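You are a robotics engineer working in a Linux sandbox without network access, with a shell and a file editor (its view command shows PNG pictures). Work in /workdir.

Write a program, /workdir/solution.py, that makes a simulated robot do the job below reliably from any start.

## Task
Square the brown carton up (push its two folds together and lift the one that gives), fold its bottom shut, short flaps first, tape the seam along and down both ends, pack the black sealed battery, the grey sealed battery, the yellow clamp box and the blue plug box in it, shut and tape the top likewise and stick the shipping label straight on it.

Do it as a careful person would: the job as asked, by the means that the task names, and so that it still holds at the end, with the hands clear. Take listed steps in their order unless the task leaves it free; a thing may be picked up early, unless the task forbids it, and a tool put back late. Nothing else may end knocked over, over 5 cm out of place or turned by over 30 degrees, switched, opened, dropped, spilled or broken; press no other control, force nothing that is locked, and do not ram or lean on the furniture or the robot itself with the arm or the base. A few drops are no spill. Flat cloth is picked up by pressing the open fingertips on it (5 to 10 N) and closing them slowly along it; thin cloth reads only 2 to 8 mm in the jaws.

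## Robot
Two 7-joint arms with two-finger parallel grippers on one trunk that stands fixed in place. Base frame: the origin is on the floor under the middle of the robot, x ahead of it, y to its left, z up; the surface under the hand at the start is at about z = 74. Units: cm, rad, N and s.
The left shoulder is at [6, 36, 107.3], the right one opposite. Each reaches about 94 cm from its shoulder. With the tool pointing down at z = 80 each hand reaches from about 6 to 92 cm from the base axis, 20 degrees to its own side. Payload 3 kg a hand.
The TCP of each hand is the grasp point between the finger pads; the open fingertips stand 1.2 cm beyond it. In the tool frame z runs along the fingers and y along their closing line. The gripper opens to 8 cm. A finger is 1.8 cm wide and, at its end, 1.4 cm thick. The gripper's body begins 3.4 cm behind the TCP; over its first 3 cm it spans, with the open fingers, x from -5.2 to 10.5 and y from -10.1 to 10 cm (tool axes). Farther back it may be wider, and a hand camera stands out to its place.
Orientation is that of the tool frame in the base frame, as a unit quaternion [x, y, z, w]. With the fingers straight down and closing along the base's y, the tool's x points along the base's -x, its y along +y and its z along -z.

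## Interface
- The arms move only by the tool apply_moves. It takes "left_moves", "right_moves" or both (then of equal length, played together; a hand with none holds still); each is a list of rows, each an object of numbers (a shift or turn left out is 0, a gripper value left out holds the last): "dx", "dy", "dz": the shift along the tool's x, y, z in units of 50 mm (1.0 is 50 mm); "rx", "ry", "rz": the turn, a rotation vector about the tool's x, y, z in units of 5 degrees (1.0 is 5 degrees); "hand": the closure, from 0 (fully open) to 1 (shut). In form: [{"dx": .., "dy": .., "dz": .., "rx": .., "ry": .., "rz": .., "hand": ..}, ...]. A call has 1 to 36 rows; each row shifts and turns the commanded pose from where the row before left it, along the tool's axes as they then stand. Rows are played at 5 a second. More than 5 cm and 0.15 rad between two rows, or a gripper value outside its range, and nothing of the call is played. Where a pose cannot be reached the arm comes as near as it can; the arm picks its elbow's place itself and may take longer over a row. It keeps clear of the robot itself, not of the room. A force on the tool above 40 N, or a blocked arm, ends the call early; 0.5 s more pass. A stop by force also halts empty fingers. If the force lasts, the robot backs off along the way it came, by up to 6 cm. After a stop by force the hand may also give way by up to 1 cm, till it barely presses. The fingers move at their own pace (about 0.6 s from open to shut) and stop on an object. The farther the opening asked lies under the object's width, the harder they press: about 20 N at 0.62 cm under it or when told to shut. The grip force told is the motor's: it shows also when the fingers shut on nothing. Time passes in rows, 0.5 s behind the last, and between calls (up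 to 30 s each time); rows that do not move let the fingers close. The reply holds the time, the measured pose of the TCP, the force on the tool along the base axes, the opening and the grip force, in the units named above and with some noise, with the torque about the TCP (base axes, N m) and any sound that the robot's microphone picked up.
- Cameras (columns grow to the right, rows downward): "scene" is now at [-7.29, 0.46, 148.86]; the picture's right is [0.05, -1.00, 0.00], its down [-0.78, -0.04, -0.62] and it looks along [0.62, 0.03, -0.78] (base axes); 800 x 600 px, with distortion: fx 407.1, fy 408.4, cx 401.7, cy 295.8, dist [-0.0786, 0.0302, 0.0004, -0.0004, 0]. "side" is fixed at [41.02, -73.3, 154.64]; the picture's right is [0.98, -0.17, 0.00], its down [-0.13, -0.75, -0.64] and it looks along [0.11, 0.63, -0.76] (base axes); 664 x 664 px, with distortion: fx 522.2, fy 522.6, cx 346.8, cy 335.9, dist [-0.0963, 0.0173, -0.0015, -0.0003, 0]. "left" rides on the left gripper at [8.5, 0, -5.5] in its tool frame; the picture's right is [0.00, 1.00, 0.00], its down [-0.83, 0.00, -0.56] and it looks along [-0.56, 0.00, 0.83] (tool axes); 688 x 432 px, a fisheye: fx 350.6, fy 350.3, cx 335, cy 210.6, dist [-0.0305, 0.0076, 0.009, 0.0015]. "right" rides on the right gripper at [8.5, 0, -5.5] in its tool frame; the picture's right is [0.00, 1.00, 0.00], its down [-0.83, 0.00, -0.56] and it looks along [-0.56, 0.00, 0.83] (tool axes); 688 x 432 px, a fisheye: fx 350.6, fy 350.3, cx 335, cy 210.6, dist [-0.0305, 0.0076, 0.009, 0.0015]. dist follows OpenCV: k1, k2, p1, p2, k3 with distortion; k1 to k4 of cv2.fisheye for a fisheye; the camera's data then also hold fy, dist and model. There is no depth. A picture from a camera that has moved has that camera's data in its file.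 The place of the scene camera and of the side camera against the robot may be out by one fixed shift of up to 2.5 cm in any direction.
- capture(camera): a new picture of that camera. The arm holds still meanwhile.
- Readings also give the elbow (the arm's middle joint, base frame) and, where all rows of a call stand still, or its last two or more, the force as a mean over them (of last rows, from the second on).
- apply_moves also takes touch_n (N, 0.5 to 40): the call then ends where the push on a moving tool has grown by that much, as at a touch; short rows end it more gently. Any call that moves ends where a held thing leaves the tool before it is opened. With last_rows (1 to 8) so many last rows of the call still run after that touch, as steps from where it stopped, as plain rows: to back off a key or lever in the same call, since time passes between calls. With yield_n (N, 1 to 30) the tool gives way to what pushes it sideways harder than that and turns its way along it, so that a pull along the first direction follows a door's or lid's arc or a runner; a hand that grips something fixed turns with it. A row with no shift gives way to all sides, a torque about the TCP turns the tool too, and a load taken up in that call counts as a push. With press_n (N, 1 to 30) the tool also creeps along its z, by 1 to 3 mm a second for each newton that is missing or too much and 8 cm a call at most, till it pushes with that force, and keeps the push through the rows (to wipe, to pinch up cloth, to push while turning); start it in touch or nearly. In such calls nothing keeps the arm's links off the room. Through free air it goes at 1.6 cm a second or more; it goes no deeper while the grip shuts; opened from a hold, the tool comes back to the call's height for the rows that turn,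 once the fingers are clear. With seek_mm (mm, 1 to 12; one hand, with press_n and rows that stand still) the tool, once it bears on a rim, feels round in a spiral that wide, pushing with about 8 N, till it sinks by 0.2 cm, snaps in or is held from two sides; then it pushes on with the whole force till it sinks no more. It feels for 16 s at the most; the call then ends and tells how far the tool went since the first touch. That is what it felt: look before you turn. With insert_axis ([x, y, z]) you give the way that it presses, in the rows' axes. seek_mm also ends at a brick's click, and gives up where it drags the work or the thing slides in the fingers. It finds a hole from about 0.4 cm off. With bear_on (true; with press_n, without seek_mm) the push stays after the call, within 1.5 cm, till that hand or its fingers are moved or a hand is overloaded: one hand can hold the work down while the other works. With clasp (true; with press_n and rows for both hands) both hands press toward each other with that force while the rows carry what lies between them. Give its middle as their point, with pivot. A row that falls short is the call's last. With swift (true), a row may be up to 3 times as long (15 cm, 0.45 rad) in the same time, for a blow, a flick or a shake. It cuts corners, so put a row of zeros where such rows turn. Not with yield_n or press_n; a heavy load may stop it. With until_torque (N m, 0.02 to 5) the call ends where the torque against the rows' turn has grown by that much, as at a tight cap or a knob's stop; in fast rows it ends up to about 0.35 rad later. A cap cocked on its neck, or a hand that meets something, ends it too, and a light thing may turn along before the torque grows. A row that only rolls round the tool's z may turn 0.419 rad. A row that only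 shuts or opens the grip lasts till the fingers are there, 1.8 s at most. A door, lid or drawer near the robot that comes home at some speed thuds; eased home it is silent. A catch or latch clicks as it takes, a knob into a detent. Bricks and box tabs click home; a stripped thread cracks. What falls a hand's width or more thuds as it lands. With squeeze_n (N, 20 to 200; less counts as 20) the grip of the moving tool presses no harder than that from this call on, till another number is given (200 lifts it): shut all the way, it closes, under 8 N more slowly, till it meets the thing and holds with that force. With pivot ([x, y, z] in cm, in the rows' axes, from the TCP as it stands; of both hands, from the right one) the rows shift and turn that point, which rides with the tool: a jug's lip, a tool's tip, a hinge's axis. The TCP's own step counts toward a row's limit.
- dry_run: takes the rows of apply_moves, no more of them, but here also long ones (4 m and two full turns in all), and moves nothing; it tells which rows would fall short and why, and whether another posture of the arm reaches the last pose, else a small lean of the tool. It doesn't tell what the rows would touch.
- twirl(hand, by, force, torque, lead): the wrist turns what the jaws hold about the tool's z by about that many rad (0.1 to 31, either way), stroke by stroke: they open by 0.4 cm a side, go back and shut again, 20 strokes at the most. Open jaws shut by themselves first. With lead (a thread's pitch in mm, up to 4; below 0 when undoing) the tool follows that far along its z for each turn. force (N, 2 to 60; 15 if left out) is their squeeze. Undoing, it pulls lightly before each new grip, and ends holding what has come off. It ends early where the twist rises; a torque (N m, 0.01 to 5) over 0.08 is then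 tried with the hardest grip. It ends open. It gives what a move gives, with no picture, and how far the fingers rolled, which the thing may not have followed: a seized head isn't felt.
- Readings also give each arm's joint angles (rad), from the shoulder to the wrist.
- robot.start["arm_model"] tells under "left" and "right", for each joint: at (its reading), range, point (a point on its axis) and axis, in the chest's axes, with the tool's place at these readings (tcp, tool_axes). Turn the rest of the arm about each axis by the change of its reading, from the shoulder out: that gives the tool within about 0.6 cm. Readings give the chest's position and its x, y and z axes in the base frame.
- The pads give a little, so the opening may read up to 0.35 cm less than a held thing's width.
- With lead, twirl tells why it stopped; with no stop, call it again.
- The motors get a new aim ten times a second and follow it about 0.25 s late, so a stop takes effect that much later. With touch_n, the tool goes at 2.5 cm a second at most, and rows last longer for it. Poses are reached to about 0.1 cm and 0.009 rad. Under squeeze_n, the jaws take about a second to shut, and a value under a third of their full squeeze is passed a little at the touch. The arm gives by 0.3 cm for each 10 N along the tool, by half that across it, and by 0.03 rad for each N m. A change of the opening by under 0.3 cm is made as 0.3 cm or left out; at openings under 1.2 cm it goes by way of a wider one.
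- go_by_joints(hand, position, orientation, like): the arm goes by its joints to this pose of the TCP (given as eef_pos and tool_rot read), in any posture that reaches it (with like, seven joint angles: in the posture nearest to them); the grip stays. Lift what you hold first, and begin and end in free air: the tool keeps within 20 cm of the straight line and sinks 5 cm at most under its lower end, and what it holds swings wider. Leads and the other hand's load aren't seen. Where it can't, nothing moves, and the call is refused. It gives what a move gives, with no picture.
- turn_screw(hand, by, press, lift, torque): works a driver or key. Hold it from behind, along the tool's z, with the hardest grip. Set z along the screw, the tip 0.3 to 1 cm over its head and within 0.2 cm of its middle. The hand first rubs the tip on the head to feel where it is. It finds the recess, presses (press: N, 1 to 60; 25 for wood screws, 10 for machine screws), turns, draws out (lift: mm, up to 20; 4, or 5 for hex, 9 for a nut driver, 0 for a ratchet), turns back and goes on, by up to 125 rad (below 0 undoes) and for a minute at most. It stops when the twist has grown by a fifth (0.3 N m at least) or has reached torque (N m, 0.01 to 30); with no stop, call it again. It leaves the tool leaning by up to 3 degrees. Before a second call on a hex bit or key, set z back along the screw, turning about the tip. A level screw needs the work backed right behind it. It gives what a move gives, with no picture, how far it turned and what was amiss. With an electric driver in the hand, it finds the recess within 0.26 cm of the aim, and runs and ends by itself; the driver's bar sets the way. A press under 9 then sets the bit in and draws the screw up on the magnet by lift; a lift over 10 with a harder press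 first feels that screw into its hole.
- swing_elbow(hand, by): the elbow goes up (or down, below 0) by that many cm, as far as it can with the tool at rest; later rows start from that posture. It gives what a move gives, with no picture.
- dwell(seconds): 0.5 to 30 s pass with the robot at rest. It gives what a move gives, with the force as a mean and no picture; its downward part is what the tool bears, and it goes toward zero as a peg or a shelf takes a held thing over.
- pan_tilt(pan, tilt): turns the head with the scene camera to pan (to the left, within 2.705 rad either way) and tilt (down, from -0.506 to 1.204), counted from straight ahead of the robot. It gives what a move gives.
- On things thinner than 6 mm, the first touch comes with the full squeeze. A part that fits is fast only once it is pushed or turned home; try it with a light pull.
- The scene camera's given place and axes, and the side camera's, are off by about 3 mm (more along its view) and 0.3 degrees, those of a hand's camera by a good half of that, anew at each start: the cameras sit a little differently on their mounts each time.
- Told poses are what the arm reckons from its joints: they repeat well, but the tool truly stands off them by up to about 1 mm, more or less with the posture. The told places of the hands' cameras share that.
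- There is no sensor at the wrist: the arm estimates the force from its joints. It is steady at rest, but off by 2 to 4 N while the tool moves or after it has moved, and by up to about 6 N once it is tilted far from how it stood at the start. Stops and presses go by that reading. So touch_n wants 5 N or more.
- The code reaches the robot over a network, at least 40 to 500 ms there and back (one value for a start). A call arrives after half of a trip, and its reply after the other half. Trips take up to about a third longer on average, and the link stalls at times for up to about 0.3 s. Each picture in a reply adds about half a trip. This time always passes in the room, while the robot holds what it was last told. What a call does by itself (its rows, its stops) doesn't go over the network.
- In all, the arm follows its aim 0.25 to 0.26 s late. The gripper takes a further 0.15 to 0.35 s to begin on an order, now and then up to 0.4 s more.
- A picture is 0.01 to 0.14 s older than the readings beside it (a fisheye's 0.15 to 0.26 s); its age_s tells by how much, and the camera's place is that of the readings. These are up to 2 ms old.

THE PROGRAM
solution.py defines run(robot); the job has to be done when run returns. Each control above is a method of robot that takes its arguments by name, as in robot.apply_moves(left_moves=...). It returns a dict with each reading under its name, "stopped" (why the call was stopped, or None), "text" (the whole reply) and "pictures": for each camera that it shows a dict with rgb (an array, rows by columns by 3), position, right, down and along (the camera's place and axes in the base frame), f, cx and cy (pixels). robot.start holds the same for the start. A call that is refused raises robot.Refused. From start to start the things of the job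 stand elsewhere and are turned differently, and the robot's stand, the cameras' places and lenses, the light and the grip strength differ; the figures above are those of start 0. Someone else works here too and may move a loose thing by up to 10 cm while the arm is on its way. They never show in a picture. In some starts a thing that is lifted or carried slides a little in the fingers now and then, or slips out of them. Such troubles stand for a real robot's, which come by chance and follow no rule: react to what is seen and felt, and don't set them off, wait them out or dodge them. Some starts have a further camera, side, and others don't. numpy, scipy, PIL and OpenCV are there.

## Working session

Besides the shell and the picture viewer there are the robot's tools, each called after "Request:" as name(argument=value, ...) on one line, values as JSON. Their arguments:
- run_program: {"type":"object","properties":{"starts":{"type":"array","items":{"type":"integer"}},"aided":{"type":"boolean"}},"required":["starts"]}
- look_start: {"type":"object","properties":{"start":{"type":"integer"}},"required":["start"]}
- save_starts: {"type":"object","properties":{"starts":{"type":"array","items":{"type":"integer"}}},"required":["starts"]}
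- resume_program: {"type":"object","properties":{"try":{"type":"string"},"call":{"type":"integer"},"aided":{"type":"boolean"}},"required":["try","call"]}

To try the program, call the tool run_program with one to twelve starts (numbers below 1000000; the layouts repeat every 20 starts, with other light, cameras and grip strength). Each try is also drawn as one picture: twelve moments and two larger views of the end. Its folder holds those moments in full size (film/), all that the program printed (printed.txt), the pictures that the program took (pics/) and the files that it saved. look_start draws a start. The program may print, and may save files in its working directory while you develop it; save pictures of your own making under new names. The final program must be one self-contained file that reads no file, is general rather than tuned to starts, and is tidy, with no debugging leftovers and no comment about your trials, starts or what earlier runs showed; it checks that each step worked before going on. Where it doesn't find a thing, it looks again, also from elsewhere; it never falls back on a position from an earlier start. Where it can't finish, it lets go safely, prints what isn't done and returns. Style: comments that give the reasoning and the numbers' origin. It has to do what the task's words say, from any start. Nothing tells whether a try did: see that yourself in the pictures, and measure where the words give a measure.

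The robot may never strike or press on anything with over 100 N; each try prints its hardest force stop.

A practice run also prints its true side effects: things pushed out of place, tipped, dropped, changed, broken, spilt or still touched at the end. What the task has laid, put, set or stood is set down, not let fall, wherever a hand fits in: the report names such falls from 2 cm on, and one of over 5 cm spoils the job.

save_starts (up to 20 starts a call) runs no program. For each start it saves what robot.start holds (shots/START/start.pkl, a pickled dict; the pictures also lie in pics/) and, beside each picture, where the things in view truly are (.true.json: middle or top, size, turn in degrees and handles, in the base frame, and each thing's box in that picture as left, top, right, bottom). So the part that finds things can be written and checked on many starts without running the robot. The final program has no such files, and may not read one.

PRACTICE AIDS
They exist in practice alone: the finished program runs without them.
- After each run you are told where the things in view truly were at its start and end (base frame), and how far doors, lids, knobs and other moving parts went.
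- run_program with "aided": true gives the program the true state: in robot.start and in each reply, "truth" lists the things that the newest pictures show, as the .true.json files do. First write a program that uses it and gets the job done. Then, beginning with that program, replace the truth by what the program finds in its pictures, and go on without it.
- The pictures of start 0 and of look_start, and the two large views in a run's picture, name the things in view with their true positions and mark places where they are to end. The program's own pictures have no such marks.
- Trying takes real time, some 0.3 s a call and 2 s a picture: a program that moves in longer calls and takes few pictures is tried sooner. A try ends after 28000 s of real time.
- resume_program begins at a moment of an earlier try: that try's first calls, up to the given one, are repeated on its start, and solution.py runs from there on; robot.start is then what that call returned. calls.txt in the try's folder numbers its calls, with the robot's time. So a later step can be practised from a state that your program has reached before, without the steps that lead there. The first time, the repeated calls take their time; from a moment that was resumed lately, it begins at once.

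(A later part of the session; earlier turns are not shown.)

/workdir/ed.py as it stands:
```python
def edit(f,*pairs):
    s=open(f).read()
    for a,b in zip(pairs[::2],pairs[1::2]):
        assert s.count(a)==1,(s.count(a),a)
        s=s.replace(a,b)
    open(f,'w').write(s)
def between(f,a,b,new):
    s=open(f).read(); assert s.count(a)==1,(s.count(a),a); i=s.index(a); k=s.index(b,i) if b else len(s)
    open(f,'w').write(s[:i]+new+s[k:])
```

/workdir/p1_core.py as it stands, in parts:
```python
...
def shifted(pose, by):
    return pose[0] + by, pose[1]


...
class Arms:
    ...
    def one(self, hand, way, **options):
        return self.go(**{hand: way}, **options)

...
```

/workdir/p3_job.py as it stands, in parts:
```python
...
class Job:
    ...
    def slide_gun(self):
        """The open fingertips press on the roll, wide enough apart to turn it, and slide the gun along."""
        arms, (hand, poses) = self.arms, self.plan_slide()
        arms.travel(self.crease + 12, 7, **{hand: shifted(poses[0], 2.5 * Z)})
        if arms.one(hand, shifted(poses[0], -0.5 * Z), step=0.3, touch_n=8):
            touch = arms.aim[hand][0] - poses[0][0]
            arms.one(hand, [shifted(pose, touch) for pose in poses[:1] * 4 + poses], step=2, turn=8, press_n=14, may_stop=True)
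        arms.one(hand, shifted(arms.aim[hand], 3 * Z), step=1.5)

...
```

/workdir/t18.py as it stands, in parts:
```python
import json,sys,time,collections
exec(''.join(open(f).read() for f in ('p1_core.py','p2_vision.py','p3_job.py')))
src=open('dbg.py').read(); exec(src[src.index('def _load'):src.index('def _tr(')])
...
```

Request:
resume_program(try="088_start39", call=151, aided=true)

```text
start 39: the program crashed; ended at 606 s after 94 calls; force stops 3, the hardest at 43 N; side effects: pk gun is still touched; picture: runs/097_start39/film.png
truly, at the start (base frame, cm): brown carton middle [38.3, 12.3, 74.2], turned -77.0 degrees; black sealed battery middle [52.1, 34.6, 76.9], turned 65.0 degrees; brown carton inside top [33.9, 11.2, 82.8], turned -77.0 degrees; grey sealed battery middle [34.8, 32.5, 76.9], turned 175.0 degrees; yellow clamp box middle [68.0, 11.7, 76.0], turned -94.0 degrees; blue plug box middle [67.2, 30.7, 76.2], turned 131.0 degrees; shipping label middle [67.2, -30.6, 81.5], turned -94.0 degrees; brown carton back top flap middle [51.4, -2.1, 75.2], turned to 0.0 degrees (shut 90.0, open 0.0); brown carton right top flap middle [51.8, -5.6, 74.5], turned to -0.0 degrees (shut 90.0, open 0.0); brown carton back wall middle [42.2, -4.3, 75.2], turned to 178.0 degrees (shut 90.0, open 0.0); brown carton right wall middle [43.0, -7.7, 74.5], turned to 2.0 degrees (shut 90.0, open 0.0); brown carton front top flap middle [47.4, 14.4, 74.2], turned to 0.0 degrees (shut 90.0, open 0.0); brown carton back bottom flap middle [33.1, -6.4, 75.2], turned to 0.0 degrees (shut 90.0, open 0.0); brown carton left top flap middle [46.2, 17.8, 74.9], turned to 0.0 degrees (shut 90.0, open 0.0); brown carton right bottom flap middle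 [34.3, -9.8, 74.5], turned to -0.0 degrees (shut 90.0, open 0.0); brown carton left wall middle [37.5, 15.7, 74.9], turned to 2.0 degrees (shut 90.0, open 0.0)
truly, at the end (base frame, cm): brown carton middle [52.0, 16.1, 87.6], turned 179.0 degrees; black sealed battery middle [71.0, 41.8, 76.9], turned 90.0 degrees; brown carton inside top [51.9, 7.5, 92.1], turned 179.0 degrees; grey sealed battery middle [76.0, 33.4, 76.9], turned 90.0 degrees; yellow clamp box middle [53.3, 50.1, 76.0], turned 0.0 degrees; blue plug box middle [62.3, 50.0, 76.2], turned -180.0 degrees; shipping label middle [67.2, -30.6, 81.5], turned -94.0 degrees; red tape gun middle [51.9, -17.9, 79.1], turned -61.0 degrees; label feeder middle [69.7, -30.7, 77.7], turned -94.0 degrees; brown carton back wall middle [51.3, -1.2, 87.6], turned to 91.6 degrees (shut 90.0, open 0.0); brown carton back top flap middle [51.3, -1.1, 78.3], turned to 1.2 degrees (shut 90.0, open 0.0); brown carton back bottom flap middle [51.4, 2.2, 95.4], turned to 51.3 degrees (shut 90.0, open 0.0); brown carton right bottom flap middle [43.8, 7.4, 92.4], turned to 88.6 degrees (shut 90.0, open 0.0); brown carton left bottom flap middle [59.5, 7.5, 92.4], turned to 88.6 degrees (shut 90.0, open 0.0); brown carton front bottom flap middle [51.9, 12.7, 95.3], turned to 53.0 degrees (shut 90.0, open 0.0); brown carton right wall middle [39.5, 7.6, 87.6], turned to 88.4 degrees (shut 90.0, open 0.0)
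truly, parts that move: brown carton back top flap turns from 90 (shut) to 0 (open) degrees: 0 at the start, 0 to 1.2 on the way, 1.2 at the end; brown carton right top flap turns from 90 (shut) to 0 (open) degrees: -0 at the start, -0 to -0 on the way, 0 at the end; brown carton back wall turns from 90 (shut) to 0 (open) degrees: 178 at the start, 91.6 to 178 on the way, 91.6 at the end; brown carton right wall turns from 90 (shut) to 0 (open) degrees: 2 at the start, 2 to 88.4 on the way, 88.4 at the end; brown carton front top flap turns from 90 (shut) to 0 (open) degrees: 0 at the start, 0 to 1.5 on the way, 1.5 at the end; brown carton back bottom flap turns from 90 (shut) to 0 (open) degrees: 0 at the start, 0 to 51.3 on the way, 51.3 at the end; brown carton left top flap turns from 90 (shut) to 0 (open) degrees: 0 at the start, 0 to 0.2 on the way, 0.2 at the end; brown carton right bottom flap turns from 90 (shut) to 0 (open) degrees: -0 at the start, -0 to 88.6 on the way, 88.6 at the end
Traceback (most recent call last):
  File "solution.py", line 2162, in run
    j=Job(robot); _job[0]=j; vars(j).update(_load(RESUME["state"])); experiment(j,j.arms)
                                                                     ~~~~~~~~~~^^^^^^^^^^
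  File "solution.py", line 2159, in experiment
    j.see_gun(3.5); LOG('HOME',j.home,_tr('red tape gun'))
    ~~~~~~~~~^^^^^
  File "solution.py", line 1624, in see_gun
    self.slide_gun()
    ~~~~~~~~~~~~~~^^
  File "solution.py", line 1588, in slide_gun
    arms.travel(self.crease + 12, 7, **{hand: shifted(poses[0], 2.5 * Z)})
    ~~~~~~~~~~~^^^^^^^^^^^^^^^^^^^^^^^^^^^^^^^^^^^^^^^^^^^^^^^^^^^^^^^^^^^
  File "solution.py", line 264, in travel
    self.go(**{hand: way_over(hand, self.aim[hand], goal, height) for hand, goal in goals.items()},
    ~~~~~~~^^^^^^^^^^^^^^^^^^^^^^^^^^^^^^^^^^^^^^^^^^^^^^^^^^^^^^^^^^^^^^^^^^^^^^^^^^^^^^^^^^^^^^^^
  File "solution.py", line 2062, in go
    try: return _go(self, left, right, **k)
                ~~~^^^^^^^^^^^^^^^^^^^^^^^^
  File "solution.py", line 250, in go
    raise Trouble(stopped or 'a pose is out of reach')
<run_path>.Trouble: stopped in row 12 (right hand): the force on the tool passed its limit at 40 N (the readings are from after the stop); the commanded pose is now the measured one
```

```bash
cd /workdir && ./lq 097 150 | grep -E "DROP|LANDED|HOME|MARK|find_gun|turn_gun|slide_gun|exper|TROU|!!" | cut -c1-170
```

```text
 401.2 slide_gun:777 R[47.9,-31.2,83.3] F[1,-0,-0] g7.0 G[45.3,-33.5,76.9]/30/t0
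 404.4 slide_gun:778 R[47.7,-31.2,80.6] F[1,-2,-0] g7.0   !! row 11 (right hand): TOUCH
 409.6 slide_gun:780 R[47.4,-35.5,80.6] F[3,-5,11] g7.0 G[44.1,-34.9,76.9]/-23/t0
 410.8 slide_gun:781 R[47.1,-35.4,83.0] F[2,-2,-0] g7.0
       > find_gun ((44.6, -35.2, -23.2 deg), 1, '[44.1, -34.9, 76.9] -23.0 t0')
 421.1 experiment:1344 R[37.9,-34.4,82.1] F[1,-1,1] g5.9 G[44.1,-34.9,76.9]/-23/t0
 424.2 experiment:1344 R[38.0,-34.4,76.9] F[1,-1,0] g5.9 G[44.1,-34.9,76.9]/-23/t0
 425.8 experiment:1344 R[38.0,-34.4,76.9] F[-0,-1,0] g2.2/40N Gh[-3.0,-0.1,-0.0]/-23/t0
 432.8 experiment:1345 R[55.1,-28.3,88.2] F[4,0,5] g2.2/41N Gh[-2.9,-0.2,-0.1]/-75/t95 w=88   right hand orow 31 (row 31: the arm is stretched; short 
 435.1 experiment:1345 R[55.1,-28.3,88.1] F[3,-1,-3] g8.0 G[54.4,-31.6,82.7]/-66/t90 w=88
 436.1 experiment:1345 R[55.2,-28.3,88.1] F[4,-1,-2] g8.0    right hand orow 1 (row 1: the arm is stretched; short by 0.9 cm and 0.0 rad)
 437.9 experiment:1346 R[55.2,-28.3,88.1] F[4,-1,-2] g8.0
LANDED [54.4, -31.6, 82.7] -66.0 t90
       > find_gun ((53.6, -35.0, -64.2 deg), -1, '[53.7, -28.8, 78.9] -64.0 t90')
MARK
 474.9 slide_gun:777 R[54.1,-38.6,83.2] F[-1,-1,-0] g7.0 G[53.1,-27.2,80.0]/-60/t90 w=88
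 477.9 slide_gun:778 R[54.2,-38.6,80.2] F[1,1,-1] g7.0 G[53.5,-27.3,81.2]/-60/t90 w=88
 481.9 slide_gun:780 R[47.4,-35.1,75.2] F[-4,-1,11] g7.0 G[45.0,-23.8,81.7]/-51/t90 w=88  !! row 16 (right hand): the force on the tool passed its lim
 483.1 slide_gun:781 R[47.9,-35.9,78.2] F[1,-0,-1] g7.0
       > find_gun ((29.2, -18.4, 150.9 deg), -1, '[45.0, -23.8, 81.7] -51.0 t90')
 541.1 slide_gun:777 L[26.7,-15.9,83.4] F[-0,-2,0] g7.0 G[42.0,-20.1,79.3]/-51/t90
 544.1 slide_gun:778 L[26.6,-15.8,80.3] F[-1,-4,0] g7.0 G[41.1,-18.9,78.9]/-51/t90
 548.7 slide_gun:780 L[40.2,-16.2,75.3] F[1,-2,0] g7.0 G[52.0,-18.4,78.9]/-59/t90  !! row 19 (left hand): the force on the tool passed its limit at 40
 549.9 slide_gun:781 L[40.1,-16.3,78.2] F[-0,-2,-1] g7.0
       > find_gun ((50.0, -21.2, -66.9 deg), -1, '[52.0, -18.4, 78.9] -59.0 t90')
 606.0 slide_gun:777 R[50.9,-24.8,89.7] F[1,-3,4] g7.0 G[51.9,-17.9,79.1]/-61/t90  !! row 12 (right hand): the force on the tool passed its limit at 4
```

```bash
cd /workdir && cat > e.py <<'EOF'
from ed import *
edit('p3_job.py', """        arms.one(hand, shifted(poses[0], -0.5 * Z), step=0.3, touch_n=8)
        touch = arms.aim[hand][0] - poses[0][0]
        arms.one(hand, [shifted(pose, touch) for pose in poses[:1] * 4 + poses], step=2, turn=8, press_n=14, may_stop=True)
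""", """        if arms.one(hand, shifted(poses[0], -0.5 * Z), step=0.3, touch_n=8):
            touch = arms.aim[hand][0] - poses[0][0]
            arms.one(hand, [shifted(pose, touch) for pose in poses[:1] * 4 + poses], step=2, turn=8, press_n=14, may_stop=True)
""")
EOF
PYTHONPATH=. python3 e.py && ./mk
```

```text
(no output)
```

Request:
run_program(starts=[112,114,116,117,119,120,130], aided=true)

```text
start 112: the program ran to its end; ended at 922 s after 427 calls; force stops 0; side effects: none; picture: runs/098_start112/film.png
truly, at the start (base frame, cm): brown carton middle [35.6, -3.0, 74.2], turned -73.0 degrees; black sealed battery middle [39.5, 16.8, 76.9], turned -160.0 degrees; brown carton inside top [31.3, -4.3, 82.8], turned -73.0 degrees; grey sealed battery middle [39.0, 27.5, 76.9], turned -99.0 degrees; yellow clamp box middle [52.6, 24.3, 76.0], turned 46.0 degrees; blue plug box middle [58.2, 36.1, 76.2], turned -6.0 degrees; shipping label middle [62.7, -37.7, 81.5], turned -93.0 degrees; carton leaflet middle [78.8, -4.7, 87.3], turned -85.0 degrees; brown carton back top flap middle [49.5, -16.6, 75.2], turned to 0.0 degrees (shut 90.0, open 0.0); brown carton right top flap middle [50.1, -20.0, 74.5], turned to -0.0 degrees (shut 90.0, open 0.0); label feeder middle [65.3, -37.8, 77.7], turned -93.0 degrees; brown carton left top flap middle [43.2, 3.0, 74.9], turned to 0.0 degrees (shut 90.0, open 0.0); brown carton back wall middle [40.5, -19.3, 75.2], turned to 178.0 degrees (shut 90.0, open 0.0); brown carton right wall middle [41.5, -22.7, 74.5], turned to 2.0 degrees (shut 90.0, open 0.0); brown carton front top flap middle [44.6, -0.3, 74.2], turned to 0.0 degrees (shut 90.0, open 0.0); brown carton left wall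 middle [34.6, 0.3, 74.9], turned to 2.0 degrees (shut 90.0, open 0.0)
truly, at the end (base frame, cm): brown carton middle [47.5, 15.6, 79.2], turned 0.0 degrees; black sealed battery middle [42.6, 4.4, 77.6], turned 91.0 degrees; brown carton inside top [47.5, 7.0, 74.8], turned 0.0 degrees; grey sealed battery middle [49.1, 4.4, 77.2], turned -91.0 degrees; yellow clamp box middle [56.9, 3.9, 76.7], turned 90.0 degrees; blue plug box middle [38.1, 4.4, 77.0], turned -89.0 degrees; shipping label middle [48.4, 2.8, 84.5], turned -90.0 degrees; red tape gun middle [39.7, -44.5, 76.9], turned 34.0 degrees; label feeder middle [65.3, -37.8, 77.7], turned -93.0 degrees; brown carton front top flap middle [47.5, 11.3, 84.3], turned to 90.2 degrees (shut 90.0, open 0.0); brown carton left top flap middle [39.9, 7.1, 83.9], turned to 89.9 degrees (shut 90.0, open 0.0)
truly, parts that move: brown carton back top flap turns from 90 (shut) to 0 (open) degrees: 0 at the start, -71.4 to 90.3 on the way, 90.1 at the end; brown carton right top flap turns from 90 (shut) to 0 (open) degrees: -0 at the start, -0 to 114.5 on the way, 89.9 at the end; brown carton left top flap turns from 90 (shut) to 0 (open) degrees: 0 at the start, 0 to 113.3 on the way, 89.9 at the end; brown carton back wall turns from 90 (shut) to 0 (open) degrees: 178 at the start, 45.6 to 178 on the way, 91.7 at the end; brown carton right wall turns from 90 (shut) to 0 (open) degrees: 2 at the start, 2 to 134.4 on the way, 88.3 at the end; brown carton front top flap turns from 90 (shut) to 0 (open) degrees: 0 at the start, -1.4 to 90.3 on the way, 90.2 at the end; brown carton left wall turns from 90 (shut) to 0 (open) degrees: 2 at the start, 2 to 134.4 on the way, 88.3 at the end; brown carton right bottom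 flap turns from 90 (shut) to 0 (open) degrees: -0 at the start, -0.1 to 115.4 on the way, 89.7 at the end

start 114: the program ran to its end; ended at 1081 s after 475 calls; force stops 0; side effects: none; picture: runs/098_start114/film.png
truly, at the start (base frame, cm): brown carton middle [42.2, 1.2, 74.2], turned 13.0 degrees; black sealed battery middle [33.6, 20.4, 76.9], turned 173.0 degrees; brown carton inside top [43.2, -3.1, 82.8], turned 13.0 degrees; grey sealed battery middle [47.4, 30.7, 76.9], turned 138.0 degrees; yellow clamp box middle [47.8, 43.0, 76.0], turned 80.0 degrees; blue plug box middle [69.7, 34.4, 76.2], turned -115.0 degrees; shipping label middle [62.6, -27.6, 81.5], turned -91.0 degrees; label feeder middle [65.2, -27.7, 77.7], turned -91.0 degrees; brown carton back top flap middle [56.6, 14.2, 75.2], turned to 0.0 degrees (shut 90.0, open 0.0); brown carton back bottom flap middle [60.8, -4.1, 75.2], turned to 0.0 degrees (shut 90.0, open 0.0); carton leaflet middle [84.9, 2.3, 87.3], turned -93.0 degrees; brown carton back wall middle [58.7, 5.0, 75.2], turned to 178.0 degrees (shut 90.0, open 0.0); brown carton front top flap middle [40.1, 10.4, 74.2], turned to 0.0 degrees (shut 90.0, open 0.0); brown carton left top flap middle [36.7, 9.2, 74.9], turned to 0.0 degrees (shut 90.0, open 0.0); brown carton front bottom flap middle [44.3, -7.9, 74.2], turned to 0.0 degrees (shut 90.0, open 0.0); brown carton left bottom flap middle [40.8, -8.3, 74.9], turned to 0.0 degrees (shut 90.0, open 0.0)
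truly, at the end (base frame, cm): brown carton middle [51.8, 15.2, 79.2], turned 1.0 degrees; black sealed battery middle [46.7, 3.6, 77.6], turned 91.0 degrees; brown carton inside top [51.9, 6.5, 74.8], turned 1.0 degrees; grey sealed battery middle [53.0, 3.8, 77.2], turned 91.0 degrees; yellow clamp box middle [61.0, 3.5, 76.7], turned 90.0 degrees; blue plug box middle [42.3, 3.7, 77.0], turned -89.0 degrees; shipping label middle [52.2, 2.3, 84.5], turned -89.0 degrees; red tape gun middle [41.9, -37.8, 76.9], turned 43.0 degrees; brown carton front top flap middle [51.8, 10.9, 84.3], turned to 90.2 degrees (shut 90.0, open 0.0); label feeder middle [65.2, -27.7, 77.7], turned -91.0 degrees; brown carton left top flap middle [44.1, 6.5, 83.9], turned to 89.9 degrees (shut 90.0, open 0.0)
truly, parts that move: brown carton back top flap turns from 90 (shut) to 0 (open) degrees: 0 at the start, -71.3 to 90.3 on the way, 90.1 at the end; brown carton back bottom flap turns from 90 (shut) to 0 (open) degrees: 0 at the start, -63.4 to 90.3 on the way, 90 at the end; brown carton back wall turns from 90 (shut) to 0 (open) degrees: 178 at the start, 45.1 to 178 on the way, 90.7 at the end; brown carton front top flap turns from 90 (shut) to 0 (open) degrees: 0 at the start, -1.4 to 90.3 on the way, 90.2 at the end; brown carton left top flap turns from 90 (shut) to 0 (open) degrees: 0 at the start, -0.4 to 113.7 on the way, 89.9 at the end; brown carton front bottom flap turns from 90 (shut) to 0 (open) degrees: 0 at the start, -0.4 to 90.3 on the way, 90 at the end; brown carton left bottom flap turns from 90 (shut) to 0 (open) degrees: 0 at the start, 0 to 113.8 on the way, 89.7 at the end; brown carton left wall turns from 90 (shut) to 0 (open) degrees: 2 at the start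, 2 to 134.9 on the way, 89.3 at the end

start 116: the program ran to its end; ended at 872 s after 497 calls; force stops 1, the hardest at 40 N; side effects: none; picture: runs/098_start116/film.png
truly, at the start (base frame, cm): brown carton middle [51.6, 8.9, 74.2], turned -57.0 degrees; black sealed battery middle [45.4, 43.0, 76.9], turned -89.0 degrees; brown carton inside top [47.8, 6.5, 82.8], turned -57.0 degrees; grey sealed battery middle [73.4, 20.7, 76.9], turned 62.0 degrees; yellow clamp box middle [75.2, 6.4, 76.0], turned -44.0 degrees; blue plug box middle [69.4, 36.3, 76.2], turned -73.0 degrees; shipping label middle [71.3, -21.8, 81.5], turned -90.0 degrees; brown carton back bottom flap middle [52.9, -10.5, 75.2], turned to 0.0 degrees (shut 90.0, open 0.0); brown carton back wall middle [60.8, -5.4, 75.2], turned to 178.0 degrees (shut 90.0, open 0.0); brown carton front bottom flap middle [43.7, 3.8, 74.2], turned to 0.0 degrees (shut 90.0, open 0.0); brown carton left bottom flap middle [42.1, 7.0, 74.9], turned to 0.0 degrees (shut 90.0, open 0.0); brown carton left wall middle [49.7, 11.9, 74.9], turned to 2.0 degrees (shut 90.0, open 0.0); brown carton back top flap middle [68.7, -0.3, 75.2], turned to 0.0 degrees (shut 90.0, open 0.0); red tape gun middle [49.5, -35.6, 76.9], turned 35.0 degrees; brown carton front top flap middle [59.5, 14.0, 74.2], turned to 0.0 degrees (shut 90.0, open 0.0); brown carton left top flap middle [57.2, 16.7, 74.9], turned to 0.0 degrees (shut 90.0, open 0.0)
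truly, at the end (base frame, cm): brown carton middle [52.0, 16.7, 87.6], turned -173.0 degrees; black sealed battery middle [74.1, 44.0, 76.9], turned 0.0 degrees; brown carton inside top [53.1, 8.1, 92.1], turned -173.0 degrees; grey sealed battery middle [62.4, 49.9, 76.9], turned 180.0 degrees; yellow clamp box middle [52.1, 50.9, 76.0], turned 0.0 degrees; blue plug box middle [73.0, 31.8, 76.2], turned -90.0 degrees; shipping label middle [71.3, -21.8, 81.5], turned -90.0 degrees; red tape gun middle [49.6, -34.3, 76.9], turned 57.0 degrees; brown carton front bottom flap middle [52.5, 12.4, 92.7], turned to 90.3 degrees (shut 90.0, open 0.0); brown carton right bottom flap middle [45.2, 7.1, 92.3], turned to 90.0 degrees (shut 90.0, open 0.0); brown carton front top flap middle [52.0, 16.7, 78.3], turned to -0.6 degrees (shut 90.0, open 0.0); brown carton left bottom flap middle [60.8, 9.1, 92.3], turned to 90.0 degrees (shut 90.0, open 0.0); brown carton right wall middle [40.9, 6.5, 87.6], turned to 89.5 degrees (shut 90.0, open 0.0); brown carton back bottom flap middle [53.5, 3.7, 92.7], turned to 90.3 degrees (shut 90.0, open 0.0)
truly, parts that move: brown carton back bottom flap turns from 90 (shut) to 0 (open) degrees: 0 at the start, -63.7 to 90.3 on the way, 90.3 at the end; brown carton back wall turns from 90 (shut) to 0 (open) degrees: 178 at the start, 45 to 178 on the way, 90.5 at the end; brown carton front bottom flap turns from 90 (shut) to 0 (open) degrees: 0 at the start, -0.4 to 90.3 on the way, 90.3 at the end; brown carton left bottom flap turns from 90 (shut) to 0 (open) degrees: 0 at the start, 0 to 114.9 on the way, 90 at the end; brown carton left wall turns from 90 (shut) to 0 (open) degrees: 2 at the start, 2 to 135 on the way, 89.5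 at the end; brown carton back top flap turns from 90 (shut) to 0 (open) degrees: 0 at the start, -0.2 to 3.4 on the way, 1.6 at the end; brown carton front top flap turns from 90 (shut) to 0 (open) degrees: 0 at the start, -5.1 to 2.8 on the way, -0.6 at the end; brown carton left top flap turns from 90 (shut) to 0 (open) degrees: 0 at the start, 0 to 0.3 on the way, 0.2 at the end
Stopped: the tape does not take hold. Not done: taping the bottom, turning the carton over, packing it, folding the top, taping the top, sticking the label on.

start 117: the program ran to its end; ended at 879 s after 405 calls; force stops 0; side effects: none; picture: runs/098_start117/film.png
truly, at the start (base frame, cm): brown carton middle [58.0, 8.5, 74.2], turned -90.0 degrees; black sealed battery middle [62.9, 36.3, 76.9], turned -64.0 degrees; brown carton inside top [53.5, 8.5, 82.8], turned -90.0 degrees; grey sealed battery middle [57.7, 46.6, 76.9], turned 5.0 degrees; yellow clamp box middle [77.5, 18.4, 76.0], turned 23.0 degrees; blue plug box middle [76.4, 39.7, 76.2], turned -89.0 degrees; shipping label middle [75.5, -30.0, 81.5], turned -90.0 degrees; brown carton back bottom flap middle [48.6, -8.5, 75.2], turned to 0.0 degrees (shut 90.0, open 0.0); brown carton right bottom flap middle [49.0, -12.0, 74.5], turned to -0.0 degrees (shut 90.0, open 0.0); brown carton back wall middle [58.0, -8.5, 75.2], turned to 178.0 degrees (shut 90.0, open 0.0); brown carton right wall middle [58.0, -12.0, 74.5], turned to 2.0 degrees (shut 90.0, open 0.0); brown carton front bottom flap middle [48.6, 8.5, 74.2], turned to 0.0 degrees (shut 90.0, open 0.0); brown carton left bottom flap middle [49.0, 12.0, 74.9], turned to 0.0 degrees (shut 90.0, open 0.0); brown carton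 back top flap middle [67.4, -8.5, 75.2], turned to 0.0 degrees (shut 90.0, open 0.0); brown carton right top flap middle [67.0, -12.0, 74.5], turned to -0.0 degrees (shut 90.0, open 0.0); brown carton left wall middle [58.0, 12.0, 74.9], turned to 2.0 degrees (shut 90.0, open 0.0)
truly, at the end (base frame, cm): brown carton middle [51.6, 15.4, 79.2], turned -1.0 degrees; black sealed battery middle [46.3, 4.1, 77.6], turned -90.0 degrees; brown carton inside top [51.5, 6.8, 74.8], turned -1.0 degrees; grey sealed battery middle [52.5, 4.0, 77.2], turned -91.0 degrees; yellow clamp box middle [60.7, 3.4, 76.7], turned -91.0 degrees; blue plug box middle [41.9, 4.1, 77.0], turned -90.0 degrees; shipping label middle [52.6, 2.6, 84.5], turned -91.0 degrees; red tape gun middle [56.9, -35.6, 76.9], turned 32.0 degrees; brown carton front top flap middle [51.5, 11.1, 84.3], turned to 90.2 degrees (shut 90.0, open 0.0); brown carton left top flap middle [43.7, 6.9, 83.9], turned to 89.9 degrees (shut 90.0, open 0.0)
truly, parts that move: brown carton back bottom flap turns from 90 (shut) to 0 (open) degrees: 0 at the start, -63.4 to 90.3 on the way, 90 at the end; brown carton right bottom flap turns from 90 (shut) to 0 (open) degrees: -0 at the start, -0 to 115.5 on the way, 89.7 at the end; brown carton back wall turns from 90 (shut) to 0 (open) degrees: 178 at the start, 46.1 to 178 on the way, 91 at the end; brown carton right wall turns from 90 (shut) to 0 (open) degrees: 2 at the start, 2 to 133.9 on the way, 89 at the end; brown carton front bottom flap turns from 90 (shut) to 0 (open) degrees: 0 at the start, -0.2 to 90.3 on the way, 90 at the end; brown carton left bottom flap turns from 90 (shut) to 0 (open) degrees: 0 at the start, 0 to 114.4 on the way, 89.7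 at the end; brown carton back top flap turns from 90 (shut) to 0 (open) degrees: 0 at the start, -71.4 to 90.3 on the way, 90.1 at the end; brown carton right top flap turns from 90 (shut) to 0 (open) degrees: -0 at the start, -0 to 114.4 on the way, 89.9 at the end

start 119: the program ran to its end; ended at 1121 s after 559 calls; force stops 0; side effects: none; picture: runs/098_start119/film.png
truly, at the start (base frame, cm): brown carton middle [38.3, 12.3, 74.2], turned -77.0 degrees; black sealed battery middle [52.1, 34.6, 76.9], turned 65.0 degrees; brown carton inside top [33.9, 11.2, 82.8], turned -77.0 degrees; grey sealed battery middle [34.8, 32.5, 76.9], turned 175.0 degrees; yellow clamp box middle [68.0, 11.7, 76.0], turned -94.0 degrees; blue plug box middle [67.2, 30.7, 76.2], turned 131.0 degrees; shipping label middle [67.2, -30.6, 81.5], turned -94.0 degrees; brown carton back top flap middle [51.4, -2.1, 75.2], turned to 0.0 degrees (shut 90.0, open 0.0); brown carton back wall middle [42.2, -4.3, 75.2], turned to 178.0 degrees (shut 90.0, open 0.0); carton leaflet middle [83.7, -0.4, 87.3], turned -87.0 degrees; brown carton front top flap middle [47.4, 14.4, 74.2], turned to 0.0 degrees (shut 90.0, open 0.0); brown carton left top flap middle [46.2, 17.8, 74.9], turned to 0.0 degrees (shut 90.0, open 0.0); brown carton back bottom flap middle [33.1, -6.4, 75.2], turned to 0.0 degrees (shut 90.0, open 0.0); brown carton left wall middle [37.5, 15.7, 74.9], turned to 2.0 degrees (shut 90.0, open 0.0); brown carton left bottom flap middle [28.7, 13.6, 74.9], turned to 0.0 degrees (shut 90.0, open 0.0); label feeder middle [69.7, -30.7, 77.7], turned -94.0 degrees
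truly, at the end (base frame, cm): brown carton middle [52.0, 15.6, 79.2], turned 0.0 degrees; black sealed battery middle [46.9, 4.3, 77.6], turned 92.0 degrees; brown carton inside top [51.9, 6.9, 74.8], turned 0.0 degrees; grey sealed battery middle [53.3, 4.2, 77.2], turned 90.0 degrees; yellow clamp box middle [61.2, 3.8, 76.7], turned -89.0 degrees; blue plug box middle [42.5, 4.0, 77.0], turned 92.0 degrees; shipping label middle [51.4, 2.7, 84.5], turned -91.0 degrees; red tape gun middle [48.6, -33.3, 76.9], turned 28.0 degrees; brown carton front top flap middle [52.0, 11.3, 84.3], turned to 90.2 degrees (shut 90.0, open 0.0); brown carton left top flap middle [44.3, 7.0, 83.9], turned to 89.9 degrees (shut 90.0, open 0.0); label feeder middle [69.7, -30.7, 77.7], turned -94.0 degrees
truly, parts that move: brown carton back top flap turns from 90 (shut) to 0 (open) degrees: 0 at the start, -71.2 to 90.3 on the way, 90.1 at the end; brown carton back wall turns from 90 (shut) to 0 (open) degrees: 178 at the start, 45 to 178 on the way, 91.7 at the end; brown carton front top flap turns from 90 (shut) to 0 (open) degrees: 0 at the start, -3.2 to 90.3 on the way, 90.2 at the end; brown carton left top flap turns from 90 (shut) to 0 (open) degrees: 0 at the start, -0.2 to 113.7 on the way, 89.9 at the end; brown carton back bottom flap turns from 90 (shut) to 0 (open) degrees: 0 at the start, -63.3 to 90.3 on the way, 90 at the end; brown carton left wall turns from 90 (shut) to 0 (open) degrees: 2 at the start, 2 to 135 on the way, 88.3 at the end; brown carton left bottom flap turns from 90 (shut) to 0 (open) degrees: 0 at the start, 0 to 113.8 on the way, 89.7 at the end; brown carton front bottom flap turns from 90 (shut) to 0 (open) degrees: 0 at the start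, -0.2 to 90.3 on the way, 90 at the end

start 120: the program ran to its end; ended at 1012 s after 419 calls; force stops 0; side effects: none; picture: runs/098_start120/film.png
truly, at the start (base frame, cm): brown carton middle [43.2, -5.8, 74.2], turned -82.0 degrees; black sealed battery middle [40.6, 14.4, 76.9], turned 77.0 degrees; brown carton inside top [38.8, -6.5, 82.8], turned -82.0 degrees; grey sealed battery middle [58.9, 22.3, 76.9], turned -57.0 degrees; yellow clamp box middle [48.5, 32.6, 76.0], turned 30.0 degrees; blue plug box middle [66.3, 3.9, 76.2], turned 57.0 degrees; shipping label middle [72.8, -38.3, 81.5], turned -95.0 degrees; brown carton back top flap middle [55.0, -21.3, 75.2], turned to 0.0 degrees (shut 90.0, open 0.0); brown carton right top flap middle [55.1, -24.8, 74.5], turned to -0.0 degrees (shut 90.0, open 0.0); brown carton back wall middle [45.7, -22.7, 75.2], turned to 178.0 degrees (shut 90.0, open 0.0); brown carton right wall middle [46.2, -26.2, 74.5], turned to 2.0 degrees (shut 90.0, open 0.0); brown carton left top flap middle [51.6, -1.1, 74.9], turned to 0.0 degrees (shut 90.0, open 0.0); brown carton back bottom flap middle [36.4, -24.0, 75.2], turned to 0.0 degrees (shut 90.0, open 0.0); brown carton right bottom flap middle [37.3, -27.4, 74.5], turned to -0.0 degrees (shut 90.0, open 0.0); label feeder middle [75.4, -38.5, 77.7], turned -95.0 degrees; red tape gun middle [50.1, -49.4, 76.9], turned 31.0 degrees
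truly, at the end (base frame, cm): brown carton middle [51.7, 15.5, 79.2], turned -1.0 degrees; black sealed battery middle [46.4, 4.6, 77.6], turned 89.0 degrees; brown carton inside top [51.5, 6.9, 74.8], turned -1.0 degrees; grey sealed battery middle [53.0, 4.5, 77.2], turned -91.0 degrees; yellow clamp box middle [60.8, 3.9, 76.7], turned -91.0 degrees; blue plug box middle [41.9, 4.6, 77.0], turned 89.0 degrees; shipping label middle [52.2, 3.0, 84.5], turned -91.0 degrees; red tape gun middle [50.2, -49.9, 76.9], turned 30.0 degrees; brown carton front top flap middle [51.6, 11.2, 84.3], turned to 90.2 degrees (shut 90.0, open 0.0); brown carton left top flap middle [43.8, 7.1, 83.9], turned to 89.9 degrees (shut 90.0, open 0.0)
truly, parts that move: brown carton back top flap turns from 90 (shut) to 0 (open) degrees: 0 at the start, -71.5 to 90.3 on the way, 90.1 at the end; brown carton right top flap turns from 90 (shut) to 0 (open) degrees: -0 at the start, -0 to 114.2 on the way, 89.9 at the end; brown carton back wall turns from 90 (shut) to 0 (open) degrees: 178 at the start, 45.4 to 178 on the way, 91.1 at the end; brown carton right wall turns from 90 (shut) to 0 (open) degrees: 2 at the start, 2 to 134.6 on the way, 88.9 at the end; brown carton left top flap turns from 90 (shut) to 0 (open) degrees: 0 at the start, 0 to 113.4 on the way, 89.9 at the end; brown carton back bottom flap turns from 90 (shut) to 0 (open) degrees: 0 at the start, -63.8 to 90.3 on the way, 90 at the end; brown carton right bottom flap turns from 90 (shut) to 0 (open) degrees: -0 at the start, -0 to 115.1 on the way, 89.7 at the end; brown carton left wall turns from 90 (shut) to 0 (open) degrees: 2 at the start, 2 to 134.6 on the way, 88.9 at the end

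start 130: the program ran to its end; ended at 630 s after 300 calls; force stops 4, the hardest at 40 N; side effects: none; picture: runs/098_start130/film.png
truly, at the start (base frame, cm): brown carton middle [54.7, -9.1, 74.2], turned -102.0 degrees; black sealed battery middle [80.1, -1.5, 76.9], turned -48.0 degrees; brown carton inside top [50.3, -8.2, 82.8], turned -102.0 degrees; grey sealed battery middle [52.9, 14.6, 76.9], turned 143.0 degrees; yellow clamp box middle [45.4, 30.9, 76.0], turned 62.0 degrees; blue plug box middle [58.5, 35.5, 76.2], turned 30.0 degrees; shipping label middle [77.0, -44.8, 81.5], turned -89.0 degrees; brown carton back top flap middle [60.4, -27.7, 75.2], turned to 0.0 degrees (shut 90.0, open 0.0); brown carton right top flap middle [59.4, -31.0, 74.5], turned to -0.0 degrees (shut 90.0, open 0.0); brown carton back wall middle [51.3, -25.8, 75.2], turned to 178.0 degrees (shut 90.0, open 0.0); brown carton right wall middle [50.5, -29.2, 74.5], turned to 2.0 degrees (shut 90.0, open 0.0); brown carton back bottom flap middle [42.1, -23.9, 75.2], turned to 0.0 degrees (shut 90.0, open 0.0); brown carton right bottom flap middle [41.7, -27.4, 74.5], turned to -0.0 degrees (shut 90.0, open 0.0); red tape gun middle [54.9, -52.7, 76.9], turned 32.0 degrees; brown carton front top flap middle [63.9, -11.0, 74.2], turned to 0.0 degrees (shut 90.0, open 0.0); label feeder middle [79.6, -44.8, 77.7], turned -89.0 degrees
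truly, at the end (base frame, cm): brown carton middle [51.4, 16.7, 87.6], turned 178.0 degrees; black sealed battery middle [71.8, 43.0, 76.9], turned 0.0 degrees; brown carton inside top [51.0, 8.0, 92.1], turned 178.0 degrees; grey sealed battery middle [52.1, 41.0, 76.9], turned 180.0 degrees; yellow clamp box middle [62.0, 41.9, 76.0], turned 180.0 degrees; blue plug box middle [71.0, 32.0, 76.2], turned -90.0 degrees; shipping label middle [77.0, -44.8, 81.5], turned -89.0 degrees; brown carton front bottom flap middle [51.3, 13.2, 95.3], turned to 52.7 degrees (shut 90.0, open 0.0); brown carton right bottom flap middle [43.1, 8.3, 92.5], turned to 87.9 degrees (shut 90.0, open 0.0); brown carton right wall middle [38.8, 8.5, 87.6], turned to 89.4 degrees (shut 90.0, open 0.0); brown carton front top flap middle [51.4, 16.6, 78.3], turned to 1.5 degrees (shut 90.0, open 0.0); brown carton left bottom flap middle [58.8, 7.7, 92.5], turned to 87.9 degrees (shut 90.0, open 0.0); red tape gun middle [54.4, -15.9, 78.6], turned -24.0 degrees; brown carton back bottom flap middle [50.7, 2.8, 95.3], turned to 52.7 degrees (shut 90.0, open 0.0)
truly, parts that move: brown carton back top flap turns from 90 (shut) to 0 (open) degrees: 0 at the start, 0 to 2.8 on the way, 0.4 at the end; brown carton right top flap turns from 90 (shut) to 0 (open) degrees: -0 at the start, -0.1 to -0 on the way, -0 at the end; brown carton back wall turns from 90 (shut) to 0 (open) degrees: 178 at the start, 45.2 to 178 on the way, 90.6 at the end; brown carton right wall turns from 90 (shut) to 0 (open) degrees: 2 at the start, 2 to 134.8 on the way, 89.4 at the end; brown carton back bottom flap turns from 90 (shut) to 0 (open) degrees: 0 at the start, -63.4 to 90.3 on the way, 52.7 at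 the end; brown carton right bottom flap turns from 90 (shut) to 0 (open) degrees: -0 at the start, -0 to 115.2 on the way, 87.9 at the end; brown carton front top flap turns from 90 (shut) to 0 (open) degrees: 0 at the start, 0 to 2.3 on the way, 1.5 at the end; brown carton left bottom flap turns from 90 (shut) to 0 (open) degrees: 0 at the start, 0 to 115.2 on the way, 87.9 at the end
Stopped: stopped in row 14 (right hand): the force on the tool passed its limit at 40 N (the readings are from after the stop); the commanded pose is now the measured one. Not done: taping the bottom, turning the carton over, packing it, folding the top, taping the top, sticking the label on.
```

```bash
cd /workdir; ./ls_ 098 150
```

```text
## 098_start112 0
# label -0.31224424613290735 0.6923076923076923
## 098_start114 0
 > find_item ('grey sealed battery', (76.0, 28.7, 0.9 deg), (9.7, 2.5, 5.2), '[75.9, 29.0, 76.9] -180.0 t0')
 > still_there (False, 'grey sealed battery', (76.0, 28.7, 0.9 deg), (9.7, 2.5, 5.2), '[75.9, 29.0, 76.9] -180.0 t0')
 > find_item ('grey sealed battery', (76.0, 28.6, 0.3 deg), (9.7, 2.5, 5.2), '[75.9, 29.0, 76.9] -180.0 t0')
 > still_there (False, 'grey sealed battery', (76.0, 28.6, 0.3 deg), (9.7, 2.5, 5.2), '[75.9, 29.0, 76.9] -180.0 t0')
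 > find_item ('grey sealed battery', (76.0, 28.7, 0.7 deg), (9.7, 2.5, 5.2), '[75.9, 29.0, 76.9] -180.0 t0')
 > still_there (False, 'grey sealed battery', (76.0, 28.7, 0.7 deg), (9.7, 2.5, 5.2), '[75.9, 29.0, 76.9] -180.0 t0')
 > find_item ('grey sealed battery', (76.0, 28.7, 1.0 deg), (9.7, 2.5, 5.2), '[75.9, 29.0, 76.9] -180.0 t0')
 > still_there (False, 'grey sealed battery', (76.0, 28.7, 1.0 deg), (9.7, 2.5, 5.2), '[75.9, 29.0, 76.9] -180.0 t0')
 > find_item ('grey sealed battery', (76.0, 28.7, 1.0 deg), (9.7, 2.5, 5.2), '[75.9, 29.0, 76.9] -180.0 t0')
 > still_there (False, 'grey sealed battery', (76.0, 28.7, 1.0 deg), (9.7, 2.5, 5.2), '[75.9, 29.0, 76.9] -180.0 t0')
 > find_item ('grey sealed battery', (76.0, 28.7, 0.9 deg), (9.7, 2.5, 5.2), '[75.9, 29.0, 76.9] -180.0 t0')
 > still_there (False, 'grey sealed battery', (76.0, 28.7, 0.9 deg), (9.7, 2.5, 5.2), '[75.9, 29.0, 76.9] -180.0 t0')
 > find_item ('grey sealed battery', (76.0, 28.7, 0.9 deg), (9.7, 2.5, 5.2), '[75.9, 29.0, 76.9] -180.0 t0')
 > still_there (False, 'grey sealed battery', (76.0, 28.7, 0.9 deg), (9.7, 2.5, 5.2), '[75.9, 29.0, 76.9] -180.0 t0')
# label 0.2997481846272334 0.7904761904761904
## 098_start116 1
TROUBLE Trouble('the tape does not take hold') ['attempt:106', 'once:1026', 'run_tape:954']
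 > taped False
TROUBLE Trouble('the tape does not lie along the whole seam and down both ends') ['attempt:106', 'once:1031']
 > taped False
TROUBLE Trouble('the tape does not take hold') ['attempt:106', 'once:1026', 'run_tape:954']
 > taped False
TROUBLE Trouble('the tape does not take hold') ['attempt:106', 'once:1026', 'run_tape:954']
 > taped False
FAILED Trouble('the tape does not take hold') ['go:2136', 'tape:1850', 'attempt:921', 'once:1837', 'run_tape:1765']
TROUBLE Trouble('the tape does not take hold') ['tape:1039', 'attempt:110', 'once:1026', 'run_tape:954']
 863.3 return_gun:863 R[48.9,-38.5,78.1] F[-1,-0,2] g2.2/20N Gh[-1.1,-0.1,1.1]/57/t0 !! row 8 (right hand): the force on the tool passed its limit at 
## 098_start117 0
# label -0.3274834285002828 0.9230769230769231
## 098_start119 0
TROUBLE Trouble('a pose is out of reach') ['clear_way:445', 'pick:310', 'go:1251', 'go:-561']
 > find_item ('yellow clamp box', (68.1, 11.8, 87.4 deg), (8.5, 5.0, 4.0), '[68.0, 11.7, 76.0] -94.0 t0')
 > find_item ('blue plug box', (67.2, 30.9, -49.8 deg), (8.0, 4.5, 4.5), '[67.2, 30.7, 76.2] 131.0 t0')
 > find_item ('black sealed battery', (71.0, 42.0, 88.1 deg), (9.7, 4.3, 5.2), '[71.1, 41.8, 76.9] 90.0 t0')
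 > find_item ('grey sealed battery', (34.8, 32.5, -3.7 deg), (9.7, 2.5, 5.2), '[34.8, 32.5, 76.9] 175.0 t0')
 > taped False
TROUBLE Trouble('the tape does not lie along the whole seam and down both ends') ['attempt:106', 'once:1031']
 > taped False
 > still_there (False, 'yellow clamp box', (51.4, 58.9, 181.9 deg), (8.5, 5.0, 4.0), '[51.5, 59.0, 76.0] 2.0 t0')
# label -0.8635184768601744 0.7102803738317757
## 098_start120 0
# label -0.9628279331753594 0.5619047619047619
## 098_start130 1
 > still_there (False, 'blue plug box', (62.9, 38.8, 30.0 deg), (8.0, 4.5, 4.5), '[62.8, 38.7, 76.2] 30.0 t0')
 100.6 carry:327 L[78.4,8.4,88.0] F[2,-1,-1] g0.0 thud !! row 5 (left hand): the held thing left the tool
 > find_item ('black sealed battery', (80.2, 4.1, 135.0 deg), (9.7, 4.3, 5.2), '[79.7, 4.1, 76.9] -46.0 t0')
 397.2 run_tape:938 R[57.5,-17.7,93.6] F[1,-3,1] g0.0 Gh[1.1,-9.0,13.7]/-26/t90 !! row 14 (right hand): the held thing left the tool
TROUBLE Trouble('stopped in row 14 (right hand): the held thing left the tool; the commanded pose is now the measured one') ['once:1026', 'run_tape:93
 444.4 slide_gun:777 R[57.3,-19.1,85.8] F[1,1,0] g7.0 G[54.0,-16.1,78.6]/-25/t90 !! row 14 (right hand): the force on the tool passed its limit at 40 
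TROUBLE Trouble('stopped in row 14 (right hand): the force on the tool passed its limit at 40 N 
 509.0 slide_gun:777 R[57.8,-17.9,85.8] F[-1,0,1] g7.0 G[54.0,-16.0,78.6]/-25/t90 !! row 14 (right hand): the force on the tool passed its limit at 40
TROUBLE Trouble('stopped in row 14 (right hand): the force on the tool passed its limit at 40 N 
 573.4 slide_gun:777 R[57.8,-17.9,85.7] F[2,-2,-3] g7.0 G[54.3,-15.9,78.6]/-24/t90 !! row 14 (right hand): the force on the tool passed its limit at 4
TROUBLE Trouble('stopped in row 14 (right hand): the force on the tool passed its limit at 40 N 
 620.1 slide_gun:777 R[57.8,-17.6,85.6] F[-0,-1,-0] g7.0 G[54.4,-15.9,78.6]/-24/t90 !! row 14 (right hand): the force on the tool passed its limit at 
FAILED Trouble('stopped in row 14 (right hand): the force on the tool passed its limit at 40 N 
TROUBLE Trouble('stopped in row 14 (right hand): the force on the tool passed its limit at 40 N 
```

```bash
cd /workdir && ./lq 098_start116 150 | sed -n '/=== STEP 4/,$p' | grep -E "run_tape|> feel|gun_in|end_tape|TROU|taped" | sed -E 's/J\[.*\]//' | cut -c1-150 | head -64
```

```text
 338.1 run_tape:933 L[44.3,7.4,101.4] F[-1,-2,0] g8.0 Gh[0.0,-0.1,-0.0]/35/t0 w=88
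 340.6 run_tape:934 L[44.3,7.3,94.8] F[-1,-3,7] g8.0 Gh[0.0,-0.1,-0.0]/35/t0
 342.2 run_tape:935 L[44.5,7.0,94.3] F[-6,-1,15] g7.9 Gh[-0.0,-0.1,-0.0]/35/t0
 342.2 gun_in_han:876 PIC ['right']
       > gun_in_hand [-1.5  0. ]
 345.3 run_tape:937 R[48.4,-38.7,86.9] F[1,-0,-6] g2.2/21N Gh[0.0,-0.1,-0.0]/57/t2
 351.7 run_tape:938 R[67.8,7.3,103.1] F[-1,2,-6] g2.2/21N Gh[-0.0,-0.1,-0.1]/2/t90 w=88
 351.7 gun_in_han:876 PIC ['right']
       > gun_in_hand [0.1 0. ]
       > feel (array([13.42,  0.  , 11.82]), np.True_, array([13.71, -0.07, 11.74]))
 357.7 run_tape:947 R[66.1,7.3,103.0] F[3,2,-5] g2.2/21N
       > feel (array([11.28,  0.  , 11.82]), np.True_, array([12.12, -0.46, 11.77]))
 365.4 run_tape:949 R[64.0,7.3,105.6] F[2,2,-7] g2.4/20N Gh[0.0,0.2,0.1]/9/t93 w=88
 366.6 run_tape:952 R[66.5,7.3,105.5] F[-1,2,-5] g2.2/21N Gh[-0.3,-0.1,0.1]/18/t93 w=88
 368.5 run_tape:947 R[66.1,7.3,103.0] F[2,2,-4] g2.2/20N Gh[-0.3,-0.1,0.1]/16/t92 w=88
       > feel (array([10.72,  0.  , 11.82]), np.False_, array([11.31, -0.16, 11.84]))
 376.2 run_tape:949 R[63.3,7.3,105.6] F[3,2,-6] g2.5/21N Gh[-0.2,0.4,0.1]/6/t92 w=88
 377.8 run_tape:952 R[66.4,7.3,105.6] F[-0,2,-4] g2.2/21N Gh[-0.7,-0.1,0.1]/15/t92 w=88
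 379.6 run_tape:947 R[66.0,7.3,103.0] F[2,1,-4] g2.2/21N Gh[-0.8,-0.0,0.1]/14/t92 w=88
       > feel (array([10.22,  0.  , 11.82]), np.False_, array([10.91, -0.13, 11.86]))
 387.4 run_tape:949 R[62.8,7.3,105.5] F[3,1,-6] g2.6/20N Gh[-0.5,0.7,0.1]/3/t91 w=88
 388.8 run_tape:952 R[66.4,7.3,105.5] F[-2,1,-5] g2.2/21N Gh[-1.2,-0.0,0.1]/10/t91 w=88
TROUBLE Trouble('the tape does not take hold') ['attempt:106', 'once:1026', 'run_tape:954']
 398.9 gun_in_han:876 PIC ['right']
       > gun_in_hand [-0.3  0. ]
 435.6 run_tape:933 L[43.5,8.2,101.4] F[0,-2,-0] g8.0 Gh[0.0,-0.1,0.2]/35/t0 w=89
 438.0 run_tape:934 L[43.8,8.4,94.9] F[-1,-3,8] g8.0 Gh[0.0,-0.1,0.2]/35/t0
 439.7 run_tape:935 L[44.0,8.0,94.3] F[-4,-1,12] g8.0 Gh[0.0,-0.1,0.1]/35/t0
 439.7 gun_in_han:876 PIC ['right']
       > gun_in_hand [-1.3  0. ]
 442.8 run_tape:937 R[50.0,-37.9,87.1] F[-0,-0,-6] g2.2/20N Gh[-0.0,-0.1,0.2]/57/t2
 449.6 run_tape:938 R[67.3,7.4,103.2] F[0,1,-5] g2.2/20N Gh[-0.1,-0.1,0.2]/0/t90 w=89
 449.6 gun_in_han:876 PIC ['right']
       > gun_in_hand [-0.3  0. ]
       > feel (array([13.18,  0.  , 11.82]), np.True_, array([13.63, -0.08, 11.95]))
 455.6 run_tape:947 R[65.3,7.4,103.2] F[4,3,-5] g2.2/21N
       > feel (array([11.3 ,  0.  , 11.82]), np.True_, array([12.25, -0.34, 11.92]))
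 462.4 run_tape:949 R[63.5,7.5,105.7] F[4,1,-6] g2.4/20N Gh[0.0,0.2,0.2]/5/t92 w=89 rip
 466.0 run_tape:955 R[63.8,7.5,111.9] F[2,3,-5] g2.2/21N Gh[-0.3,-0.1,0.3]/12/t92 rip
       > feel (array([11.73,  0.  , 20.03]), np.True_, array([11.83, -0.03, 20.31]))
 470.7 run_tape:958 R[55.6,7.9,111.6] F[-1,2,3] g2.2/21N  rip, rip
 473.5 run_tape:961 L[49.5,14.5,97.8] F[-1,-0,-1] g8.0 Gh[-0.2,-0.1,0.3]/12/t92 w=89
 475.0 run_tape:963 L[49.4,14.5,94.6] F[-0,-1,0] g8.0
 476.6 run_tape:964 L[49.4,13.9,94.3] F[-4,2,16] g8.0 Gh[-0.3,-0.1,0.2]/10/t92 w=89
 484.5 run_tape:966 R[31.6,8.8,107.9] F[1,1,-1] g2.3/21N Gh[-0.2,0.0,0.2]/0/t91 w=89 rip, snap, rip
 488.7 run_tape:966 R[22.9,9.2,101.8] F[1,2,-3] g2.2/20N Gh[-0.3,-0.1,0.2]/-1/t90 w=89 rip
 488.7 gun_in_han:876 PIC ['right']
       > gun_in_hand [-0.4  0. ]
 490.0 end_tape:980 R[23.1,9.1,102.2] F[0,2,-5] g2.2/20N w=89
       > feel (array([-12.36,   0.  ,  18.02]), np.False_, array([-12.57,  -0.04,  17.94]))
 496.9 gun_in_han:876 PIC ['right']
       > gun_in_hand [5.5 0. ]
 499.4 end_tape:988 R[24.2,9.1,96.8] F[-3,1,-4] g2.4/21N w=89 rip
 502.0 end_tape:993 R[28.5,8.9,100.9] F[-3,2,-4] g2.5/20N
 502.8 end_tape:993 R[28.8,9.0,101.3] F[-4,2,-4] g2.5/20N
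 503.6 end_tape:993 R[29.2,9.0,101.8] F[-4,2,-3] g2.5/21N
 504.5 end_tape:993 R[29.4,8.9,102.2] F[-1,1,-5] g2.5/20N
 505.3 end_tape:993 R[29.5,8.9,102.6] F[-1,2,-5] g2.4/21N
 506.1 end_tape:993 R[29.2,8.9,102.9] F[2,2,-6] g2.4/21N
 508.4 end_tape:997 R[26.1,6.0,103.5] F[-0,2,-5] g2.4/21N
 510.7 end_tape:999 R[30.1,-6.8,95.5] F[-6,-1,-2] g2.2/20N w=89 snap
 512.8 run_tape:970 L[49.4,25.7,101.6] F[0,-2,0] g8.0 Gh[-0.4,-0.1,0.8]/-9/t48
 514.0 gun_in_han:876 PIC ['right']
       > gun_in_hand [-1.1  0. ]
```

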